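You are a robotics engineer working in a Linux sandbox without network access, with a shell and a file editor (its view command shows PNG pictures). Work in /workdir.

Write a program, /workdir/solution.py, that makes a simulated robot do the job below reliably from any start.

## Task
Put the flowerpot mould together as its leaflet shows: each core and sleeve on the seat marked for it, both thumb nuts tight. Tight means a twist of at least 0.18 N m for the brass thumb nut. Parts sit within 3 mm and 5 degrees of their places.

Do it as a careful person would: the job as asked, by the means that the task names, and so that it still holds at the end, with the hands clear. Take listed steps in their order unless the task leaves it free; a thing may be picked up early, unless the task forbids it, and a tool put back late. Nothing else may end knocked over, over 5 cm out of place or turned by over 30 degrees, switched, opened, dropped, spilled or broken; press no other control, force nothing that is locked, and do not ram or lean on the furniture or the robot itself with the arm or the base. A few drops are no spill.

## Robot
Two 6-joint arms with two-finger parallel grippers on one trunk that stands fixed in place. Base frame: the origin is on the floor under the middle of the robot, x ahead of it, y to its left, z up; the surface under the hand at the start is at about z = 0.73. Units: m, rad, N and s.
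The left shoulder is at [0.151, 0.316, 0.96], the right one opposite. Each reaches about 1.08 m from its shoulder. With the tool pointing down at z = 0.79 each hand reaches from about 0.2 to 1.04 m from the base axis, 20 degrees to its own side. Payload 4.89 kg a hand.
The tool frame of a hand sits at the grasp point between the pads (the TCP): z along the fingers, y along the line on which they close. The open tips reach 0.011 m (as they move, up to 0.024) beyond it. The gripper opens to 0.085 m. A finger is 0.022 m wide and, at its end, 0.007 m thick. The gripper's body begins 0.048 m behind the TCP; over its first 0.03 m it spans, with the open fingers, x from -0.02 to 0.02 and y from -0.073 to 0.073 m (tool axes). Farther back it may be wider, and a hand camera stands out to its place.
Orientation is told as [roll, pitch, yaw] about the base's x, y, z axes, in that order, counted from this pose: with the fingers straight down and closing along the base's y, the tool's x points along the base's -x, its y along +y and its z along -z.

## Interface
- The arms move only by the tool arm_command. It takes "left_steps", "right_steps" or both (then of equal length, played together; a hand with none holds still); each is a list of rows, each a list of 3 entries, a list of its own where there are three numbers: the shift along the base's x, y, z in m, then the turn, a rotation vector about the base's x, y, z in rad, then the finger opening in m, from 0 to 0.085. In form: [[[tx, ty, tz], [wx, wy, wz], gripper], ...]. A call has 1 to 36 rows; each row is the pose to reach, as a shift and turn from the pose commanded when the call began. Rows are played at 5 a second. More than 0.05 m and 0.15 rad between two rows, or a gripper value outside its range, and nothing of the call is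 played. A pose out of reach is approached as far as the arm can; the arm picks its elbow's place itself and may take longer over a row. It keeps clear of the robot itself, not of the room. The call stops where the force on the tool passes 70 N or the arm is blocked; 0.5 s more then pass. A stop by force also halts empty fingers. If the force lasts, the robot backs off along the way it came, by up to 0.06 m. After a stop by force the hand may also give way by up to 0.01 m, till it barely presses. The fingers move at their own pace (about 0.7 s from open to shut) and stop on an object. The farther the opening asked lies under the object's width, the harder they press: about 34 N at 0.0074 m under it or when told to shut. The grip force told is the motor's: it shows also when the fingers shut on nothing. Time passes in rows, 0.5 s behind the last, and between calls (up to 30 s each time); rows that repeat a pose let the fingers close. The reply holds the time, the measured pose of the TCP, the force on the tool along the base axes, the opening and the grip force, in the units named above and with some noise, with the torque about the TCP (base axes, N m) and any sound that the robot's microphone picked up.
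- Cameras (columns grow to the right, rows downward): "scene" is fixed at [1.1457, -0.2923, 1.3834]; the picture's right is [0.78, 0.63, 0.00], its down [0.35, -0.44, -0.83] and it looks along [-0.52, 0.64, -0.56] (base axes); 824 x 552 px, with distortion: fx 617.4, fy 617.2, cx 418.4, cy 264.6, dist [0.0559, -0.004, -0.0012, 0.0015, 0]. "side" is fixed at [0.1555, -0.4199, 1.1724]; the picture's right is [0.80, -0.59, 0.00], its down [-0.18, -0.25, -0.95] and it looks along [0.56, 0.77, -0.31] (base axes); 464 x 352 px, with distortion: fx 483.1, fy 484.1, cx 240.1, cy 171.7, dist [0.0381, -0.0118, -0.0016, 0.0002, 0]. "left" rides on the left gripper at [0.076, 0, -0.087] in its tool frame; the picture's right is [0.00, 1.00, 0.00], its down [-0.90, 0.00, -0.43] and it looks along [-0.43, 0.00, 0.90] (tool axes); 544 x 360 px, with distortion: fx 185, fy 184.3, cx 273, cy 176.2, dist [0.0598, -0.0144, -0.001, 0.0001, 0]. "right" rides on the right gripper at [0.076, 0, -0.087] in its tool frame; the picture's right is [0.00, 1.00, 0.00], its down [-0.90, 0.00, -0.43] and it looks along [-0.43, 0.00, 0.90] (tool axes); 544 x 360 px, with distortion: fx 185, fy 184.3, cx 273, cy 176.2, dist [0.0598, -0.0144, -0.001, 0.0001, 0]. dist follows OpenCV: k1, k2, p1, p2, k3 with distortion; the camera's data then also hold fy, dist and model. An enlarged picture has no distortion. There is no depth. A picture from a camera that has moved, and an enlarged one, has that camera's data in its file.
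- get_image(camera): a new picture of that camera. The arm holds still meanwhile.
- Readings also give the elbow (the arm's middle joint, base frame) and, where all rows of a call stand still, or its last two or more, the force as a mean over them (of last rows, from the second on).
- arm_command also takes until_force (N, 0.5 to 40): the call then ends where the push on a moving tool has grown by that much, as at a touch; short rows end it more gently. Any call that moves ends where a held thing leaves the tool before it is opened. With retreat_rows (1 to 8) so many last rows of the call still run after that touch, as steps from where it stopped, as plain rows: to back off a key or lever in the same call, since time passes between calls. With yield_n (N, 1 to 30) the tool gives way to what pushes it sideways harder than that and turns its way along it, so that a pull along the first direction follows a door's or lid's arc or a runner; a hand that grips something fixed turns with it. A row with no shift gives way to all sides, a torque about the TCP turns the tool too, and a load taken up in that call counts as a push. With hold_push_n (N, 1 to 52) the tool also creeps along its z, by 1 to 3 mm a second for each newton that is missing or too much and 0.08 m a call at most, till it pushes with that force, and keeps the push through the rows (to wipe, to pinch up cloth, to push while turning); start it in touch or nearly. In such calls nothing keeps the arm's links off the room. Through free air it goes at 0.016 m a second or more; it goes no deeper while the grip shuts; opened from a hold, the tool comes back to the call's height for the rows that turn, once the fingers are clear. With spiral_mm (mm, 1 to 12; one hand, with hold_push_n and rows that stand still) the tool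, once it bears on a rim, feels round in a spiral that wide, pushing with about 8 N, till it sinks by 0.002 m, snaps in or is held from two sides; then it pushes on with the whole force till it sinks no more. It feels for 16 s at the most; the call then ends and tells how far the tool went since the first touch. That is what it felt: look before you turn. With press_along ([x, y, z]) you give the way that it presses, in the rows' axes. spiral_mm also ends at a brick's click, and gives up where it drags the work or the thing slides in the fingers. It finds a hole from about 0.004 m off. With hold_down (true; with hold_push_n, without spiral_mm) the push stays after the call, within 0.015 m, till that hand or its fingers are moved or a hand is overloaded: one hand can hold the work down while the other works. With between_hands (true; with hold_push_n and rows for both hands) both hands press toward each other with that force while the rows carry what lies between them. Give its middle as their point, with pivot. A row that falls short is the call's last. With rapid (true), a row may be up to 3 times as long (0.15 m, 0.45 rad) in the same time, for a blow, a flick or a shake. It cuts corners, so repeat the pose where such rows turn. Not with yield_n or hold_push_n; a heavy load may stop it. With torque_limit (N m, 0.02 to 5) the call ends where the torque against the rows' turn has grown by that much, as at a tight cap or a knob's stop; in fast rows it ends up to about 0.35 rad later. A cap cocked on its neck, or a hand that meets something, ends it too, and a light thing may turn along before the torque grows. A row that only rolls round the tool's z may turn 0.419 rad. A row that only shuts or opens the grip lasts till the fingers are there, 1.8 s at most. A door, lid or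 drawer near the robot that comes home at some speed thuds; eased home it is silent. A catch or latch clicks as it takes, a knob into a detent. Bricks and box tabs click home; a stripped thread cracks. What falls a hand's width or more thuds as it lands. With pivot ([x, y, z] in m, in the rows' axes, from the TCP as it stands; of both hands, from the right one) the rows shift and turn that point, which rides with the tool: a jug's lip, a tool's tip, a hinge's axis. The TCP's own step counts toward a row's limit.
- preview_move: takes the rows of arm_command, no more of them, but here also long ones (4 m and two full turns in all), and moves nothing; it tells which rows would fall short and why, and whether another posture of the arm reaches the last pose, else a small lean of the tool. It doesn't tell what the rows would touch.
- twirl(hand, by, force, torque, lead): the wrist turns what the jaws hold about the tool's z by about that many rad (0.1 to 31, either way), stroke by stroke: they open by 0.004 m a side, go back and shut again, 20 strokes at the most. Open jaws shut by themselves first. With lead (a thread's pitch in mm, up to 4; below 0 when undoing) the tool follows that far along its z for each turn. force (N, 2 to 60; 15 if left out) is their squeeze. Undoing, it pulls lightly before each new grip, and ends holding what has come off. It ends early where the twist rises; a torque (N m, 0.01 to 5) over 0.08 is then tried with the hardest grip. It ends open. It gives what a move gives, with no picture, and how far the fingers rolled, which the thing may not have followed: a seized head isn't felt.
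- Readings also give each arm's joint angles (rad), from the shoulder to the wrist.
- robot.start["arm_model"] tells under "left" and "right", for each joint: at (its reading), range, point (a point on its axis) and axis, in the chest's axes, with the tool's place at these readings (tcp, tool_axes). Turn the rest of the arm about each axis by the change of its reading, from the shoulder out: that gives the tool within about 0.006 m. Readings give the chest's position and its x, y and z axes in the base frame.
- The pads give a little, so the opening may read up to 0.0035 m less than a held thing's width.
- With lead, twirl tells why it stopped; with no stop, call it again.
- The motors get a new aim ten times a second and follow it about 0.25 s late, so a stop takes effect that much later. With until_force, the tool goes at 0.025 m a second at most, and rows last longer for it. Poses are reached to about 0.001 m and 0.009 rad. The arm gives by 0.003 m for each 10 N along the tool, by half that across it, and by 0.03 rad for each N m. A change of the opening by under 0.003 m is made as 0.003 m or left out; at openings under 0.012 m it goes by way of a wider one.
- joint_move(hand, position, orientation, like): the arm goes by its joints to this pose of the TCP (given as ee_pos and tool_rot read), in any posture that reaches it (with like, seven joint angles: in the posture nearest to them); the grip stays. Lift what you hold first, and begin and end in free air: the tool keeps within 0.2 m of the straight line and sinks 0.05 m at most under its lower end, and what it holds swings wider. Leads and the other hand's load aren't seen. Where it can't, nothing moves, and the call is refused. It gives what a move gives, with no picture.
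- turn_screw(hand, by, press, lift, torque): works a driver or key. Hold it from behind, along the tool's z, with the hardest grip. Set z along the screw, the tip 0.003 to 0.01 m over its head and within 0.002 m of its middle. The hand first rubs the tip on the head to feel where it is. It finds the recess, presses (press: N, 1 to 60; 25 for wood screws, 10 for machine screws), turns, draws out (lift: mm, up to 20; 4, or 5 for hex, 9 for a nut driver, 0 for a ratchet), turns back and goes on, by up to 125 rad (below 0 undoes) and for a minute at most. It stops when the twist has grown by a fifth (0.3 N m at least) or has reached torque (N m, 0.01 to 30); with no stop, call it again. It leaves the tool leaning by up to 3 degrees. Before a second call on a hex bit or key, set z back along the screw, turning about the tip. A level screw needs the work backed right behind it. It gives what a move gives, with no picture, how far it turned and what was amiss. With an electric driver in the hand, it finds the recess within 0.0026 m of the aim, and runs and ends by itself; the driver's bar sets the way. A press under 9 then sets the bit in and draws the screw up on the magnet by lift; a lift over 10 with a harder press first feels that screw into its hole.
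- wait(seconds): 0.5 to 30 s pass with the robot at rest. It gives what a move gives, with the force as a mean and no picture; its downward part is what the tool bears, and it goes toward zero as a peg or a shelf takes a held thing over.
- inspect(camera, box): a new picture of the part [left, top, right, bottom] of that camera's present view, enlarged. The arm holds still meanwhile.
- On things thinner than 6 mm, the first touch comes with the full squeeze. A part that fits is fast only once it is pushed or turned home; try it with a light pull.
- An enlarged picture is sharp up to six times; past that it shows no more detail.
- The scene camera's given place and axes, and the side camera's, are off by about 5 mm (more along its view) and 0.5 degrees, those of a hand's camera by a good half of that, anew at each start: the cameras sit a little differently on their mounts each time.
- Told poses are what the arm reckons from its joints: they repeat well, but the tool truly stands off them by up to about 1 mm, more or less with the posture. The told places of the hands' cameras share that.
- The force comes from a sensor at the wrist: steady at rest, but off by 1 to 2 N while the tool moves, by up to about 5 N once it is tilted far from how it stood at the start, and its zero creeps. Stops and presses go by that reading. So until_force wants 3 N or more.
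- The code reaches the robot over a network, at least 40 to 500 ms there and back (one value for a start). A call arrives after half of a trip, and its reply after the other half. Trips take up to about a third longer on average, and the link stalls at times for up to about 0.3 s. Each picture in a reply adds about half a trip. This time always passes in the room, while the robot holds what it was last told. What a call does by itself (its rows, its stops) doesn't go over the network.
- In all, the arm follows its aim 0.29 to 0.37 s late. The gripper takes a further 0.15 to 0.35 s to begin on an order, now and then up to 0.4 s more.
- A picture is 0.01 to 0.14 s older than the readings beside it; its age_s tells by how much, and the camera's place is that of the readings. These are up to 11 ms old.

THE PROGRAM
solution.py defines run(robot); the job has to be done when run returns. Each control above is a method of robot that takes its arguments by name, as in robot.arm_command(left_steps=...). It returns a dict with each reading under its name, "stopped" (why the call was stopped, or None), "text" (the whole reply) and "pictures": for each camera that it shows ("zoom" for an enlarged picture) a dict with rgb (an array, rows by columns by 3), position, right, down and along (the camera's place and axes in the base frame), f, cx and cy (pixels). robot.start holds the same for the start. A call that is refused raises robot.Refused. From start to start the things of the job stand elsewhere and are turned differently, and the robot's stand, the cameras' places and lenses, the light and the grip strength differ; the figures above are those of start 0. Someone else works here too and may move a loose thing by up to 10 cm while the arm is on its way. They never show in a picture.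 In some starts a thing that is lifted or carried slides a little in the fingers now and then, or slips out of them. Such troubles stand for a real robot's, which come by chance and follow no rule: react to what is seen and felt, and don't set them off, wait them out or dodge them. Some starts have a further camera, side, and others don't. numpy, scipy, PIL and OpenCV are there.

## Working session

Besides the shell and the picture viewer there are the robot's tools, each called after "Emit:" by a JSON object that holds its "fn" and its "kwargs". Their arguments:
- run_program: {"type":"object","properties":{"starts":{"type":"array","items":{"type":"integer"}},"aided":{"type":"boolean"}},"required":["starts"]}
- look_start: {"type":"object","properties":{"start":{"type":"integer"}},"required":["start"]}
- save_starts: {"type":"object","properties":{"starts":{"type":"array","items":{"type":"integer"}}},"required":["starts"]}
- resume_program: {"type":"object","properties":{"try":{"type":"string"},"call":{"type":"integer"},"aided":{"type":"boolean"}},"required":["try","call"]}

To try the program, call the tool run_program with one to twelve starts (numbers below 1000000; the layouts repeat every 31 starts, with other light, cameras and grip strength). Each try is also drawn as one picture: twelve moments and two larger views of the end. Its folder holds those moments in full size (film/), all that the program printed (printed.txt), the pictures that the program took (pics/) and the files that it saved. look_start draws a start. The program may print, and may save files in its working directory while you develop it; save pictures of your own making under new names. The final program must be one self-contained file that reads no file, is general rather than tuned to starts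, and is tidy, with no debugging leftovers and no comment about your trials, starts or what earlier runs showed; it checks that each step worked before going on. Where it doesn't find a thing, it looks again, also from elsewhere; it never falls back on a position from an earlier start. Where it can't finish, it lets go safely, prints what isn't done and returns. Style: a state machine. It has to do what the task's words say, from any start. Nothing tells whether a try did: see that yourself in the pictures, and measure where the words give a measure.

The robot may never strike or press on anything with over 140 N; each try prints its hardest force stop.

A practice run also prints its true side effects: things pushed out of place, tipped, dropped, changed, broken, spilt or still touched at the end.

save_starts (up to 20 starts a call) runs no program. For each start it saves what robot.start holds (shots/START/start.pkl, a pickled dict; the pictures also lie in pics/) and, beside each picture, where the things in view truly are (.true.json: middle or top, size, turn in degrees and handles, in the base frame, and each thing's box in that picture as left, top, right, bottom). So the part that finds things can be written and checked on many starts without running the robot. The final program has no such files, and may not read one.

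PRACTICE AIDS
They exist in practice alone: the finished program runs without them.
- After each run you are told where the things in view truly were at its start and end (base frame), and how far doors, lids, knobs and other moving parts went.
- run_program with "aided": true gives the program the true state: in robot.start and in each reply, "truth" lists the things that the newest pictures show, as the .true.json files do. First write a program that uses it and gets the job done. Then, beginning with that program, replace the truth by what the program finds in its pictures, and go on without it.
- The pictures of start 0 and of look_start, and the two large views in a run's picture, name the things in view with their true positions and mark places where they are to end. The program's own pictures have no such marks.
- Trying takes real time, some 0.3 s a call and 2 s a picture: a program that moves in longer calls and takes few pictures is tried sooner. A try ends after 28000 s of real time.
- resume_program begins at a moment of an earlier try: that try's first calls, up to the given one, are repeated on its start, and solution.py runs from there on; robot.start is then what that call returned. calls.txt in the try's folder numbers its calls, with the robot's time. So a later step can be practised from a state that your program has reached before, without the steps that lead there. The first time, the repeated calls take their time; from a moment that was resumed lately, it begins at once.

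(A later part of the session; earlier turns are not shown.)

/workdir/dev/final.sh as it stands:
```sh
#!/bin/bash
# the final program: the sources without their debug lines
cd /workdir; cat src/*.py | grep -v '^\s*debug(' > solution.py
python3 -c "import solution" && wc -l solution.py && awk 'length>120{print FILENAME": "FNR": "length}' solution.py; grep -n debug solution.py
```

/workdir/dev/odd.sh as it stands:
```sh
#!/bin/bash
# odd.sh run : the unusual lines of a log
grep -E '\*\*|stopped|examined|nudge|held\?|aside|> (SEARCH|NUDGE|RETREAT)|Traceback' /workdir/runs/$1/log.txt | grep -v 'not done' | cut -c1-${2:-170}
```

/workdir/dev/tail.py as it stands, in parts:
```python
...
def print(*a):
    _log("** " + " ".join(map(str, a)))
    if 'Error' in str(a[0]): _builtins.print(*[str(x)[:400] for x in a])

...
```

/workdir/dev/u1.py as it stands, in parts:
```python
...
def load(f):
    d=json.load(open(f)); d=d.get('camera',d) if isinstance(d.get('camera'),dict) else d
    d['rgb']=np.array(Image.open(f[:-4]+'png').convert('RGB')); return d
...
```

Emit:
{"fn": "run_program", "kwargs": {"starts": [3033,3091], "aided": true}}

```text
start 3033: the program ran to its end; ended at 1030 s after 516 calls; force stops 0; side effects: none; picture: runs/037_start3033/film.png
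truly, at the start (base frame, m): small brass core middle [0.583, 0.5, 0.748], turned -90.0 degrees; yellow mould sleeve middle [0.47, 0.507, 0.747], turned -142.0 degrees; white pouring cup middle [0.528, 0.205, 0.745], turned -90.0 degrees; medium brass core middle [0.638, 0.5, 0.749], turned -90.0 degrees; red mould sleeve middle [0.627, 0.292, 0.747], turned -99.0 degrees; white pouring cup middle [0.583, 0.205, 0.745], turned -90.0 degrees; large brass core middle [0.528, 0.5, 0.751], turned -90.0 degrees; blue mould sleeve middle [0.704, 0.201, 0.747], turned 74.0 degrees; white pouring cup middle [0.638, 0.205, 0.745], turned -90.0 degrees; black clamp bar middle [0.38, 0.311, 0.735], turned 54.0 degrees; steel spacer middle [0.688, 0.142, 0.747], turned 169.0 degrees; steel spacer middle [0.679, 0.253, 0.747], turned -82.0 degrees; brass thumb nut middle [0.737, 0.485, 0.737], turned 92.0 degrees; brass thumb nut middle [0.573, 0.569, 0.737], turned -25.0 degrees; green door panel middle [0.535, 0.035, 0.789], turned -90.0 degrees; glazed wall pane middle [0.575, 0.035, 0.789], turned -90.0 degrees
truly, at the end (base frame, m): small brass core middle [0.548, 0.398, 0.749], turned -91.0 degrees; yellow mould sleeve middle [0.548, 0.398, 0.761], turned -96.0 degrees; white pouring cup middle [0.548, 0.355, 0.791], turned -90.0 degrees; medium brass core middle [0.548, 0.355, 0.75], turned -104.0 degrees; red mould sleeve middle [0.548, 0.355, 0.761], turned -98.0 degrees; white pouring cup middle [0.548, 0.312, 0.791], turned -90.0 degrees; large brass core middle [0.548, 0.312, 0.752], turned -45.0 degrees; blue mould sleeve middle [0.548, 0.312, 0.761], turned 74.0 degrees; white pouring cup middle [0.548, 0.397, 0.791], turned -90.0 degrees; black clamp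 bar middle [0.548, 0.355, 0.783], turned 90.0 degrees; steel spacer middle [0.548, 0.433, 0.761], turned 180.0 degrees; steel spacer middle [0.548, 0.277, 0.761], turned -88.0 degrees; brass thumb nut middle [0.548, 0.277, 0.795], turned 135.0 degrees; brass thumb nut middle [0.548, 0.433, 0.795], turned 20.0 degrees; mould leaflet middle [0.898, 0.322, 0.863], turned -90.0 degrees; grooved white post middle [0.717, 0.074, 0.801], turned -90.0 degrees
fault {'b': 2.0}
left: 0

start 3091: the program ran to its end; ended at 915 s after 409 calls; force stops 0; side effects: none; picture: runs/037_start3091/film.png
truly, at the start (base frame, m): small brass core middle [0.633, 0.45, 0.748], turned -90.0 degrees; yellow mould sleeve middle [0.733, 0.492, 0.747], turned 73.0 degrees; white pouring cup middle [0.578, 0.155, 0.745], turned -90.0 degrees; medium brass core middle [0.688, 0.45, 0.749], turned -90.0 degrees; red mould sleeve middle [0.517, 0.098, 0.747], turned -133.0 degrees; white pouring cup middle [0.633, 0.155, 0.745], turned -90.0 degrees; large brass core middle [0.578, 0.45, 0.751], turned -90.0 degrees; blue mould sleeve middle [0.632, 0.534, 0.747], turned -1.0 degrees; white pouring cup middle [0.688, 0.155, 0.745], turned -90.0 degrees; black clamp bar middle [0.759, 0.18, 0.735], turned -91.0 degrees; steel spacer middle [0.821, 0.161, 0.747], turned 70.0 degrees; steel spacer middle [0.687, 0.339, 0.747], turned -176.0 degrees; brass thumb nut middle [0.749, 0.422, 0.737], turned -113.0 degrees; brass thumb nut middle [0.577, 0.504, 0.737], turned -38.0 degrees; green door panel middle [0.585, -0.015, 0.789], turned -90.0 degrees; glazed wall pane middle [0.625, -0.015, 0.789], turned -90.0 degrees
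truly, at the end (base frame, m): small brass core middle [0.598, 0.348, 0.749], turned -90.0 degrees; yellow mould sleeve middle [0.598, 0.348, 0.761], turned 81.0 degrees; white pouring cup middle [0.598, 0.348, 0.791], turned -90.0 degrees; medium brass core middle [0.598, 0.305, 0.75], turned -99.0 degrees; red mould sleeve middle [0.599, 0.305, 0.761], turned -132.0 degrees; white pouring cup middle [0.598, 0.305, 0.791], turned -90.0 degrees; large brass core middle [0.598, 0.262, 0.752], turned -60.0 degrees; blue mould sleeve middle [0.598, 0.262, 0.761], turned 6.0 degrees; white pouring cup middle [0.598, 0.262, 0.791], turned -90.0 degrees; black clamp bar middle [0.598, 0.305, 0.783], turned -90.0 degrees; steel spacer middle [0.598, 0.227, 0.761], turned -176.0 degrees; brass thumb nut middle [0.598, 0.383, 0.795], turned -81.0 degrees; brass thumb nut middle [0.598, 0.227, 0.795], turned -1.0 degrees; mould leaflet middle [0.957, 0.32, 0.863], turned -91.0 degrees; grooved white post middle [0.767, 0.024, 0.801], turned -90.0 degrees; grooved white post middle [0.819, 0.024, 0.801], turned -90.0 degrees
fault {'g': 0.45, 'n': 2.0}
left: 0
```

```bash
cd /workdir; dev/final.sh; for r in $(ls runs | grep -E '^037'); do echo == $r; grep -E 'gains|calibrated' runs/$r/log.txt | cut -c1-200; grep survey runs/$r/log.txt | sed 's/(np.*)) //' | cut -c1-500; dev/odd.sh $r | head -20; grep -E 'located|close|grip |check' runs/$r/log.txt | awk '{printf "%s:%s ", substr($3,1,3), substr($4,2)}'; echo; done
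```

```text
1907 solution.py
== 037_start3033
29 #18 calibrated [-2.514  1.061  0.698 -5.061 -6.844 -1.851] [ 0.548  0.354  0.744 -0.001] 0.4212 7
29 #18 gains [118.9 117.1 119.1]
125 #128 survey [('clamp b', [-168, -44], 0.69), ('large c', [-20, 145], 0.71), ('yellow ', [-77, 153], 0.65), ('thumb n', [189, 129], 0.69), ('medium ', [90, 145], 0.87), ('small c', [35, 145], 0.72), ('thumb n', [25, 214], 0.79), ('blue sl', [156, -154], 0.82), ('pouring', [90, -150], 0.81), ('spacer', [140, -213], 0.84), ('pouring', [35, -150], 0.71), ('spacer', [131, -102], 0.85), ('red sle', [79, -63], 0.75), ('pouring', [-20, -150], 0.79)]
491 #363 aside [-0.1  0.1  0.   2.  -0.   0. ] [100.6  53.9  14. ]
713 #407 aside [ 0.3 -0.1 -0.   0.  -0.   0. ] [180.4  54.9  13.9]
1027 #515 > RETREAT
loc:0.85 clo:0.93 clo:0.90 gri:0.78 che:0.78 loc:0.97 clo:1.00 clo:1.00 gri:0.78 che:0.72 loc:0.91 clo:1.00 clo:0.97 gri:0.75 che:0.85 che:0.88 che:0.85 che:0.82 loc:0.88 clo:0.97 clo:0.85 gri:0.82 che:0.99 loc:0.72 clo:1.00 clo:1.00 gri:0.69 che:0.99 loc:0.88 clo:1.00 clo:1.00 gri:0.75 che:0.97 loc:0.93 clo:0.96 clo:0.96 gri:0.83 che:0.79 loc:0.74 clo:1.00 clo:1.00 gri:0.74 che:0.74 che:0.99 che:1.00 che:0.96 che:0.81 che:0.84 loc:0.56 clo:0.60 clo:0.62 gri:0.56 che:0.70 che:0.78 loc:0.85 clo:0.99 clo:0.97 loc:0.82 clo:0.97 clo:0.96 gri:0.89 che:0.94 loc:0.82 clo:0.96 clo:0.96 loc:0.63 clo:0.94 clo:0.94 gri:0.92 che:0.91 loc:0.87 clo:0.93 clo:0.76 gri:0.71 che:0.84 loc:0.87 clo:0.93 clo:0.65 gri:0.69 che:0.84 loc:0.88 clo:0.88 clo:0.79 gri:0.69 che:0.88 che:0.93 che:0.94 che:0.84 che:0.91 che:0.94 
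== 037_start3091
29 #18 calibrated [ 0.752  1.219  1.721 -2.409 -4.83   3.102] [ 0.598  0.306  0.744 -0.001] 0.1725 7
29 #18 gains [272.3 263.9 265. ]
56 #45 survey [('thumb n', [151, 117], 1.0), ('spacer', [90, 34], 0.81), ('yellow ', [136, 187], 0.97), ('blue sl', [35, 229], 0.97), ('medium ', [91, 145], 0.72), ('small c', [36, 145], 0.7), ('clamp b', [161, -125], 0.81), ('spacer', [223, -144], 0.97), ('pouring', [91, -150], 0.96), ('pouring', [36, -150], 0.96), ('pouring', [-20, -150], 1.0), ('red sle', [-80, -207], 0.99), ('thumb n', [-21, 199], 1.0), ('large c', [-20, 145], 0.79)]
383 #260 aside [ 0.  -0.3  0.   0.  -0.   6.9] [161.   55.2  14.4]
613 #310 aside [-0.   0.2  0.2  0.   0.   0. ] [-100.3   53.7   14.3]
913 #408 > RETREAT
loc:0.76 clo:0.88 clo:1.00 gri:0.86 che:0.88 loc:0.82 clo:1.00 clo:1.00 gri:0.84 che:0.97 loc:0.94 clo:1.00 clo:1.00 gri:0.85 che:0.95 che:0.95 che:0.88 che:0.88 loc:0.94 clo:1.00 clo:1.00 gri:0.93 che:1.00 loc:0.81 clo:1.00 clo:1.00 gri:0.88 che:1.00 loc:0.93 clo:1.00 clo:1.00 gri:0.96 che:0.96 loc:0.79 clo:1.00 clo:1.00 gri:0.80 che:0.84 loc:0.82 clo:1.00 clo:1.00 gri:0.90 che:0.78 che:1.00 che:1.00 che:0.99 che:0.91 che:0.87 loc:0.90 clo:0.88 clo:0.85 gri:0.79 che:0.85 che:0.82 loc:0.97 clo:0.94 clo:0.97 loc:1.00 clo:0.97 clo:1.00 gri:0.91 che:0.88 loc:0.99 clo:0.96 clo:1.00 loc:0.93 clo:0.97 clo:0.99 gri:0.86 che:0.87 loc:1.00 clo:0.99 clo:0.81 gri:0.91 che:0.88 loc:1.00 clo:0.97 clo:0.85 gri:0.92 che:0.85 loc:1.00 clo:0.99 clo:0.90 gri:0.86 che:0.90 che:0.91 che:0.93 che:0.90 che:0.96 che:0.97 
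```

```bash
cd /workdir && python3 - <<'EOF'
import pickle
L=pickle.load(open('runs/037_start3091/rec.pkl','rb'))
for i in range(len(L)-1,0,-1):
    t=L[i][2].get('truth')
    if not t: continue
    t=t['things'] if isinstance(t,dict) else t
    sp=[x['centre'] for x in t if x['name']=='steel spacer' and x['centre'][1]>0.3]
    if sp: print('call',i,'of',len(L),sp); break
EOF
diff dev/final_v1.py solution.py; python3 -m pyflakes solution.py 2>&1 | head; head -c 900 dev/t9.py
```

```text
call 409 of 410 [[0.598, 0.383, 0.761]]
69a70,85
> def balanced(rgb, gains):
>     """A picture with each colour scaled by its gain; a colour at the camera's limit counts as the brightest."""
>     scaled = (rgb * gains).astype(np.float32)
>     at_limit = np.clip((rgb.astype(np.float32) - 235) / 18, 0, 1)
>     return scaled + at_limit * (scaled.max(-1, keepdims=True) - scaled)
> 
> 
> def smoothed(rgb):
>     """A picture blurred as little as its grain allows."""
>     for sigma in (0.7, 0.9, 1.1, 1.3, 1.6):
>         smooth = cv2.GaussianBlur(rgb, (0, 0), sigma)
>         if np.median(np.linalg.norm(np.diff(smooth[::4], axis=1), axis=2)) < 2.0:
>             break
>     return smooth
> 
> 
73,74c89,90
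<     def __init__(self, picture, mount=None):
<         self.rgb = cv2.GaussianBlur(picture["rgb"].astype(np.float32), (0, 0), 0.7)
---
>     def __init__(self, picture, mount=None, gains=1.0):
>         self.rgb = smoothed(balanced(picture["rgb"], gains))
187a204
> PLATE_COLOUR, MAT_COLOUR = (165, 168, 172), (62, 79, 67)
210c227
<     sketch = np.where(beyond[..., None] < 0, (165, 168, 172), (55, 72, 62)).astype(np.float32)
---
>     sketch = np.where(beyond[..., None] < 0, PLATE_COLOUR, MAT_COLOUR).astype(np.float32)
256a274,279
> def colour_gains(views, plate):
>     """The gains that give the mat beside the plate its own colour, whatever the light and the camera."""
>     strip = moved(segment((0.045, -0.1, -PLATE_HEIGHT), (0.045, 0.1, -PLATE_HEIGHT), 50), rot_z(plate[3]), plate[:3])
>     return MAT_COLOUR / np.maximum(np.median([view.colours(strip[:, :3]) for view in views], (0, 1)), 1.0)
> 
> 
505a529,531
>         if sort in CORES:                    # the flange tells a core's top from the whole of a smaller core
>             whole = refine([view], part, [outline_of(part, view)], (0.8, 0.6), STANDING)
>             part.support = (part.support + whole.support) / 2
1261c1287
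<         self.mount = np.zeros(6)
---
>         self.mount, self.gains = np.zeros(6), np.ones(3)
1354c1380
<         return View(self.robot.inspect(camera="left", box=box)["pictures"]["zoom"], self.mount)
---
>         return View(self.robot.inspect(camera="left", box=box)["pictures"]["zoom"], self.mount, self.gains)
1407a1434
> OFF_THE_WALL = 0.08
1412c1439
<                      (0.0, 0.19, 0.0, -1.57), (0.0, 0.2, -0.3, 0.0), (0.0, 0.19, 0.0, 1.57), (0.0, 0.22, 0.3, 2.5))
---
>                      (0.0, 0.19, 0.0, -1.57), (0.0, 0.2, -0.3, 0.0), (0.0, 0.19, 0.0, 1.57), (-0.02, 0.22, 0.3, 2.5))
1414a1442,1446
> QUARTERS = QUARTER_HALF * CORNERS + (0.02, 0.0, -PLATE_HEIGHT)
> # Where the camera looks again for parts that it has missed: (middle in the plate's frame, half width, slant).
> SECOND_LOOKS = ([(middle, QUARTER_HALF, 0.35) for middle in QUARTERS]
>                 + [(middle + QUARTER_HALF / 2 * corner, QUARTER_HALF / 2, 0.0)
>                    for middle, corner in product(QUARTERS, CORNERS)])
1564,1569c1596,1601
<     def scan(self, centre, slant):
<         """Looks over a quarter of the work area."""
<         self.go_look(centre, 0.38, slant)
<         self.detect(self.look_round(centre, QUARTER_HALF + 0.06), centre, QUARTER_HALF + 0.01, [BAR])
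<         for tile in centre + QUARTER_HALF / 2 * CORNERS @ self.room.axes.T:
<             self.detect(self.look_round(tile, TILE_HALF + 0.01), tile, TILE_HALF,
---
>     def scan(self, centre, half, slant):
>         """Looks over a square of the work area."""
>         self.go_look(centre, 2 * half + 0.12, slant)
>         self.detect(self.look_round(centre, half + 0.06), centre, half + 0.01, [BAR])
>         for tile in centre + half / 2 * CORNERS @ self.room.axes.T:
>             self.detect(self.look_round(tile, half / 2 + 0.015), tile, half / 2 + 0.005,
1634c1666
<         """Takes the right hand out of the way."""
---
>         """Takes the right hand out of the way, and the left arm from the wall, toward which reaching out swings it."""
1638a1671
>         self.hand.move(self.hand.aim - (0.0, OFF_THE_WALL, 0.0, 0.0, 0.0, 0.0))
1653c1686
<         """Measures the plate, and with it how the camera sits on the hand."""
---
>         """Measures the plate, and with it how the camera sits on the hand and how it sees colours."""
1667a1701
>         self.hand.gains *= colour_gains(views, plate)
1671c1705
<         """Finds the leaflet and the loose parts, from a second angle where one is missing."""
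---
>         """Finds the leaflet and the loose parts, from a second angle and then from closer while one is missing."""
1679,1681c1713,1717
<         for slant, corner in product((0.0, 0.35), CORNERS):
<             if not slant or any(len(self.loose(sort)) < len(self.open_steps(sort)) for sort in self.wanted()):
<                 self.scan(room.point(*(QUARTER_HALF * corner + (0.02, 0.0, -PLATE_HEIGHT))), slant)
---
>         for middle in QUARTERS:
>             self.scan(room.point(*middle), QUARTER_HALF, 0.0)
>         for middle, half, slant in SECOND_LOOKS:
>             if any(len(self.loose(sort)) < len(self.open_steps(sort)) for sort in self.wanted()):
>                 self.scan(room.point(*middle), half, slant)
1699c1735
<         for reach, distance, slant in ((0.06, 0.22, 0.0), (0.12, 0.34, 0.0), (0.12, 0.3, 0.35)):
---
>         for reach, distance, slant in ((0.06, 0.22, 0.0), (0.02, 0.22, 0.0), (0.12, 0.34, 0.0), (0.12, 0.3, 0.35)):
python3.13: No module named pyflakes
from t6 import *
def cases(seed,count):
  rng=np.random.default_rng(seed)
  for n in range(count):
    i=rng.integers(31); room=layout(i); loose=list(room.parts); k=rng.choice([0,1,2,3,4,5,6,7,9,10,11,12,13])
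    for s,seat in STEPS[:k]:
        p=next(p for p in loose if p.kind is s); loose.remove(p); p.origin=room.point(*seat); p.axes=rot_z(np.pi/2)
    part_block.cache_clear(); s,seat=STEPS[k]; p=next(p for p in loose if p.kind is s); room.parts.remove(p)
    tilt=rng.choice([s.lying_tilt,np.pi],p=[0.7,0.3]) if s is not SPACER else np.pi/2
    if s in CORES: tilt=s.lying_tilt
    while True:
        xy=p.origin+rng.uniform()*(room.point(*seat)-p.origin)+rng.normal(0,0.04,3)
        q=centred(s,xy,attitude(tilt,rng.uniform(-3.14,3.14))); top=room.place(room.support(q.middle))[-1]
        q.origin[2]+=top-lowest(q)
        if room.gaps(np.vstack([part_points(q),(part_points(q)+part_poin
```

```bash
cd /workdir && ls && ls dev && wc -l solution.py && md5sum solution.py && sed -n 1,260p solution.py
```

```text
dev
pics
runs
shots
solution.py
src
start0
a.out
a1.py
a2.py
a3.py
b.out
ba.py
build.sh
cal7.pkl
e1.py
ex0.pkl
ex1.pkl
exam.pkl
exp_drop.py
final.sh
final_v1.py
geo.py
leaf.pkl
lib.py
lib0.py
m.png
m2.png
mont.py
odd.sh
prof.out
rec.py
setups.pkl
sheet.py
sheet0.png
sheet12.png
sheet18.png
sheet24.png
sheet30.png
sheet6.png
src_v1
src_v2
stats.npy
sub.py
t1.py
t10.py
t11.py
t12.py
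t13.py
t14.py
t15.py
t16.py
t17.py
t18.py
t19.py
t2.py
t20.py
t21.py
t22.py
t23.py
t24.py
t25.py
t26.py
t3.py
t4.py
t5.py
t6.py
t7.out
t7.pkl
t7.py
t8.out
t8.py
t9.py
tail.py
tr.py
u1.py
u10.py
u11.py
u2.py
u3.py
u4.py
u5.py
u6.py
u7.py
u8.py
u9.py
x6.pkl
x_block.py
x_fault.py
x_one.py
x_reach.py
x_short.py
x_torque.py
1907 solution.py
edff62a104a78515248891d20db8b301  solution.py
"""Puts the flowerpot mould together with the left arm and its hand camera.

The leaflet's order is kept: cores, sleeves, spacers, clamp bar, thumb nuts, pouring cups.
Lengths are in metres, angles in radians, forces in newtons.
"""
from dataclasses import dataclass, field, replace
from enum import Enum, auto
from functools import lru_cache, partial
from itertools import product

import cv2
import numpy as np
from scipy.ndimage import maximum_filter1d
from scipy.spatial.transform import Rotation

MM = 0.001
UP = np.array([0.0, 0.0, 1.0])


# ---------------------------------------------------------------- geometry

def turn(vector):
    return Rotation.from_rotvec(vector).as_matrix()


def rot_z(angle):
    c, s = np.cos(angle), np.sin(angle)
    return np.array([[c, -s, 0.0], [s, c, 0.0], [0.0, 0.0, 1.0]])


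def wrap(angle, period=2 * np.pi):
    return (angle + period / 2) % period - period / 2


def unit(vectors):
    return vectors / np.maximum(np.linalg.norm(vectors, axis=-1, keepdims=True), 1e-12)


def flat_distance(a, b):
    return float(np.hypot(a[0] - b[0], a[1] - b[1]))


def circle(radius, z=0.0, centre=(0.0, 0.0), count=32):
    """Points of a level circle, each followed by its tangent."""
    a = (np.arange(count) + 0.5) * 2 * np.pi / count
    return np.stack([centre[0] + radius * np.cos(a), centre[1] + radius * np.sin(a),
                     np.full(count, z), -np.sin(a), np.cos(a), 0 * a], 1)


def segment(a, b, count):
    """Points of a straight edge, short of its ends, each followed by its tangent."""
    a, b = np.asarray(a, float), np.asarray(b, float)
    share = ((np.arange(count) + 1) / (count + 1))[:, None]
    return np.hstack([a + share * (b - a), np.tile(unit(b - a), (count, 1))])


def rectangle(centre, half, z, step):
    corners = [(centre[0] + sx * half[0], centre[1] + sy * half[1], z)
               for sx, sy in ((-1, -1), (1, -1), (1, 1), (-1, 1))]
    return np.vstack([segment(a, b, max(3, int(flat_distance(a, b) / step)))
                      for a, b in zip(corners, corners[1:] + corners[:1])])


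def moved(outline, axes, origin):
    return np.hstack([outline[:, :3] @ axes.T + origin, outline[:, 3:] @ axes.T])


# ---------------------------------------------------------------- pictures

def balanced(rgb, gains):
    """A picture with each colour scaled by its gain; a colour at the camera's limit counts as the brightest."""
    scaled = (rgb * gains).astype(np.float32)
    at_limit = np.clip((rgb.astype(np.float32) - 235) / 18, 0, 1)
    return scaled + at_limit * (scaled.max(-1, keepdims=True) - scaled)


def smoothed(rgb):
    """A picture blurred as little as its grain allows."""
    for sigma in (0.7, 0.9, 1.1, 1.3, 1.6):
        smooth = cv2.GaussianBlur(rgb, (0, 0), sigma)
        if np.median(np.linalg.norm(np.diff(smooth[::4], axis=1), axis=2)) < 2.0:
            break
    return smooth


class View:
    """A picture and its camera; `mount` is the camera's shift and turn on its bracket."""

    def __init__(self, picture, mount=None, gains=1.0):
        self.rgb = smoothed(balanced(picture["rgb"], gains))
        self.focal = np.array([picture["f"], picture.get("fy", picture["f"])])
        self.middle = np.array([picture["cx"], picture["cy"]])
        self.dist = picture.get("dist")
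        u, _, v = np.linalg.svd(np.array([picture[k] for k in ("right", "down", "along")]))
        self.told = np.array(picture["position"], float), u @ v
        self.remount(np.zeros(6) if mount is None else mount)

    def remount(self, mount):
        position, axes = self.told
        self.position = position + axes.T @ mount[:3]
        self.axes = turn(mount[3:]) @ axes

    def project(self, points):
        local = (np.asarray(points, float) - self.position) @ self.axes.T
        xy = local[..., :2] / np.maximum(local[..., 2:], 1e-3)
        if self.dist is not None:
            k1, k2, p1, p2 = self.dist[:4]
            x, y = xy[..., 0], xy[..., 1]
            r2 = np.minimum(x * x + y * y, 4.0)
            k = 1 + k1 * r2 + k2 * r2 * r2
            xy = np.stack([x * k + 2 * p1 * x * y + p2 * (r2 + 2 * x * x),
                           y * k + p1 * (r2 + 2 * y * y) + 2 * p2 * x * y], -1)
        return xy * self.focal + self.middle

    def pixel_size(self, point):
        return max(float((np.asarray(point) - self.position) @ self.axes[2]), 0.02) / self.focal[0]

    def inside(self, pixels, border=0.0):
        size = np.array(self.rgb.shape[1::-1]) - 1
        return np.all((pixels >= border) & (pixels <= size - border), -1)

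    def sample(self, pixels, how=cv2.INTER_LINEAR):
        grid = pixels.reshape(len(pixels), -1, 2).astype(np.float32)
        found = cv2.remap(self.rgb, grid[..., 0], grid[..., 1], how, borderMode=cv2.BORDER_REPLICATE)
        return found.reshape(pixels.shape[:-1] + (3,))

    def colours(self, points):
        return self.sample(self.project(points))

    def ground(self, centre, half, step):
        """The level square round `centre` as seen from straight above, and its points."""
        ticks = np.arange(-round(half / step), round(half / step) + 1) * step
        x, y = np.meshgrid(ticks, ticks, indexing="ij")
        points = np.stack([x, y, 0 * x], -1) + centre
        pixels = self.project(points)
        return self.sample(pixels), points, self.inside(pixels)

    def edges(self, outline, reach):
        """The strongest colour step within `reach` of each outline point: pixel, normal, found."""
        pixels = self.project(outline[:, :3])
        along = unit(self.project(outline[:, :3] + 1e-4 * outline[:, 3:]) - pixels)
        normal = np.stack([-along[:, 1], along[:, 0]], 1)
        reach = max(reach / self.pixel_size(outline[:, :3].mean(0)), 2.0)
        steps = np.arange(-np.ceil(2 * reach) - 2, np.ceil(2 * reach) + 3) * 0.5
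        probes = (pixels[:, None, None] + steps[None, :, None, None] * normal[:, None, None]
                  + np.array([-1.0, 0.0, 1.0])[None, None, :, None] * along[:, None, None])
        profile = self.sample(probes, cv2.INTER_CUBIC).mean(2)
        slope = np.linalg.norm(profile[:, 2:] - profile[:, :-2], axis=2)
        steps = steps[2:-2]
        before, here, after = slope[:, :-2], slope[:, 1:-1], slope[:, 2:]
        level = profile[:, 2:-2].mean(2)
        peak = (here >= before) & (here >= after) & (here > 1.5 + 0.02 * level)
        best = np.argmax(peak * here / (level + 40) * np.exp(-0.5 * (steps / reach) ** 2), 1)
        row = np.arange(len(outline))
        a, b, c = before[row, best], here[row, best], after[row, best]
        offset = steps[best] + 0.5 * np.clip(0.5 * (a - c) / np.minimum(a - 2 * b + c, -1e-6), -1, 1)
        hits = pixels + offset[:, None] * normal
        return hits, normal, peak[row, best] & self.inside(hits, 2.5)


def solve(residuals, start, scale, stiffness, rounds=4):
    """Robust Gauss-Newton; `stiffness` ties each unknown to zero change, per unit of residual."""
    x = np.array(start, float)
    tie = np.diag(np.broadcast_to(np.asarray(stiffness, float), x.shape) ** 2)
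    for _ in range(rounds):
        r = residuals(x)
        slopes = np.stack([(residuals(x + 1e-6 * e) - r) / 1e-6 for e in np.eye(len(x))], 1)
        weighted = slopes / (1 + (r / scale) ** 2)[:, None]
        x -= np.linalg.solve(weighted.T @ slopes + tie, weighted.T @ r + tie @ (x - start))
    return x


def misses(view, outline, edges):
    hits, normal, found = edges
    return np.sum((view.project(outline[found, :3]) - hits[found]) * normal[found], 1)


def fit(views, outlines_at, start, reaches, stiffness=1.0):
    """Moves an outline for each view onto its edges; gives the unknowns and the share that lies on one."""
    def residuals(y):
        return np.concatenate([misses(*each) for each in zip(views, outlines_at(y), edges)])

    x = np.array(start, float)
    for reach in reaches:
        outlines = outlines_at(x)
        pixel = views[0].pixel_size(outlines[0][:, :3].mean(0))
        edges = [view.edges(outline, reach) for view, outline in zip(views, outlines)]
        if sum(found.sum() for _, _, found in edges) < 2 * len(x):
            return x, 0.0
        x = solve(residuals, x, max(0.2 * reach / pixel, 0.4), stiffness)
    return x, np.sum(np.abs(residuals(x)) < max(0.3 * MM / pixel, 0.8)) / sum(map(len, outlines))

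# ---------------------------------------------------------------- the base plate
# Its frame: origin in the middle seat on the top face, y along the seats, the labels toward -x.

TABLE_GUESS = 0.73
PLATE_HEIGHT = 0.014
PLATE_MIDDLE, PLATE_HALF = (-0.002, 0.0), (0.032, 0.092)
SEAT_PITCH = 0.043
LABEL_X, LABEL_HALF = -0.027, (0.005, 0.0195)
STUD_Y, STUD_HEIGHT = 0.078, 0.0505
SEATS = (SEAT_PITCH, 0.0, -SEAT_PITCH)
LABEL_COLOURS = ((200, 170, 40), (170, 50, 50), (45, 75, 150))
PLATE_COLOUR, MAT_COLOUR = (165, 168, 172), (62, 79, 67)
PLATE_OUTLINE = np.vstack(
    [rectangle(PLATE_MIDDLE, PLATE_HALF, 0.0, 4 * MM)]
    + [rectangle((LABEL_X, y), LABEL_HALF, 0.0, 3 * MM) for y in SEATS]
    + [circle(radius * MM, centre=(0.0, y), count=20) for y, radius in zip(SEATS, (4.0, 5.0, 6.0))])


def plate_outline(pose):
    return moved(PLATE_OUTLINE, rot_z(pose[3]), pose[:3])


def tinted(rgb):
    """Brightness and stressed colour differences, for matching under any light."""
    log = np.log(rgb + 15.0)
    return np.stack([0.6 * log.mean(-1), log[..., 0] - log[..., 1],
                     0.5 * (log[..., 0] + log[..., 1]) - log[..., 2]], -1).astype(np.float32)


def plate_sketch(yaw, step):
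    """How the plate looks from above, and which pixels of that count."""
    ticks = np.arange(-round(0.108 / step), round(0.108 / step) + 1) * step
    local = np.stack(np.meshgrid(ticks, ticks, indexing="ij"), -1) @ rot_z(yaw)[:2, :2]
    beyond = np.max(np.abs(local - PLATE_MIDDLE) - PLATE_HALF, -1)
    sketch = np.where(beyond[..., None] < 0, PLATE_COLOUR, MAT_COLOUR).astype(np.float32)
    for y, colour, radius in zip(SEATS, LABEL_COLOURS, (4 * MM, 5 * MM, 6 * MM)):
        sketch[np.all(np.abs(local - (LABEL_X, y)) < LABEL_HALF, -1)] = colour
        sketch[np.linalg.norm(local - (0.0, y), axis=-1) < radius] = 90
    sketch, used = tinted(cv2.GaussianBlur(sketch, (0, 0), 0.7)), beyond < 6 * MM
    return (sketch - sketch[used].mean(0)) * used[..., None], used.astype(np.float32)


def match_plate(view, centre, reach, yaws, step):
    """The plate's pose within `reach` of `centre` that matches best, and how well (up to 1)."""
    image, points, _ = view.ground(centre, reach + 0.108, step)
    image = tinted(image)
    best = (None, -1.0)
    for yaw in yaws:
        sketch, used = plate_sketch(yaw, step)
        spread = cv2.matchTemplate((image ** 2).sum(-1), used, cv2.TM_CCORR) - sum(
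            cv2.matchTemplate(image[..., k].copy(), used, cv2.TM_CCORR) ** 2 for k in range(3)) / used.sum()
        score = cv2.matchTemplate(image, sketch, cv2.TM_CCORR) / np.sqrt(
            np.maximum(spread, 1.0) * (sketch ** 2).sum())
        i, j = np.unravel_index(np.argmax(score), score.shape)
        if score[i, j] > best[1]:
            best = (np.append(points[i + len(used) // 2, j + len(used) // 2], yaw), float(score[i, j]))
    return best


def measure_plate(view, guess):
    """The plate's pose as this one view has it, and the share of its outline that is borne out."""
    pose, _ = match_plate(view, guess[:3], 0.025, [guess[3]], 1 * MM)
    return fit([view], lambda x: [plate_outline(x)], pose, np.array([3, 2.2, 1.5, 1, 0.8]) * MM, (20, 20, 20, 2))


def calibrate(views, poses):
    """The camera's mount and the plate's pose that agree with all views, and the median miss."""
    edges = [view.edges(plate_outline(pose), 1 * MM) for view, pose in zip(views, poses)]
```

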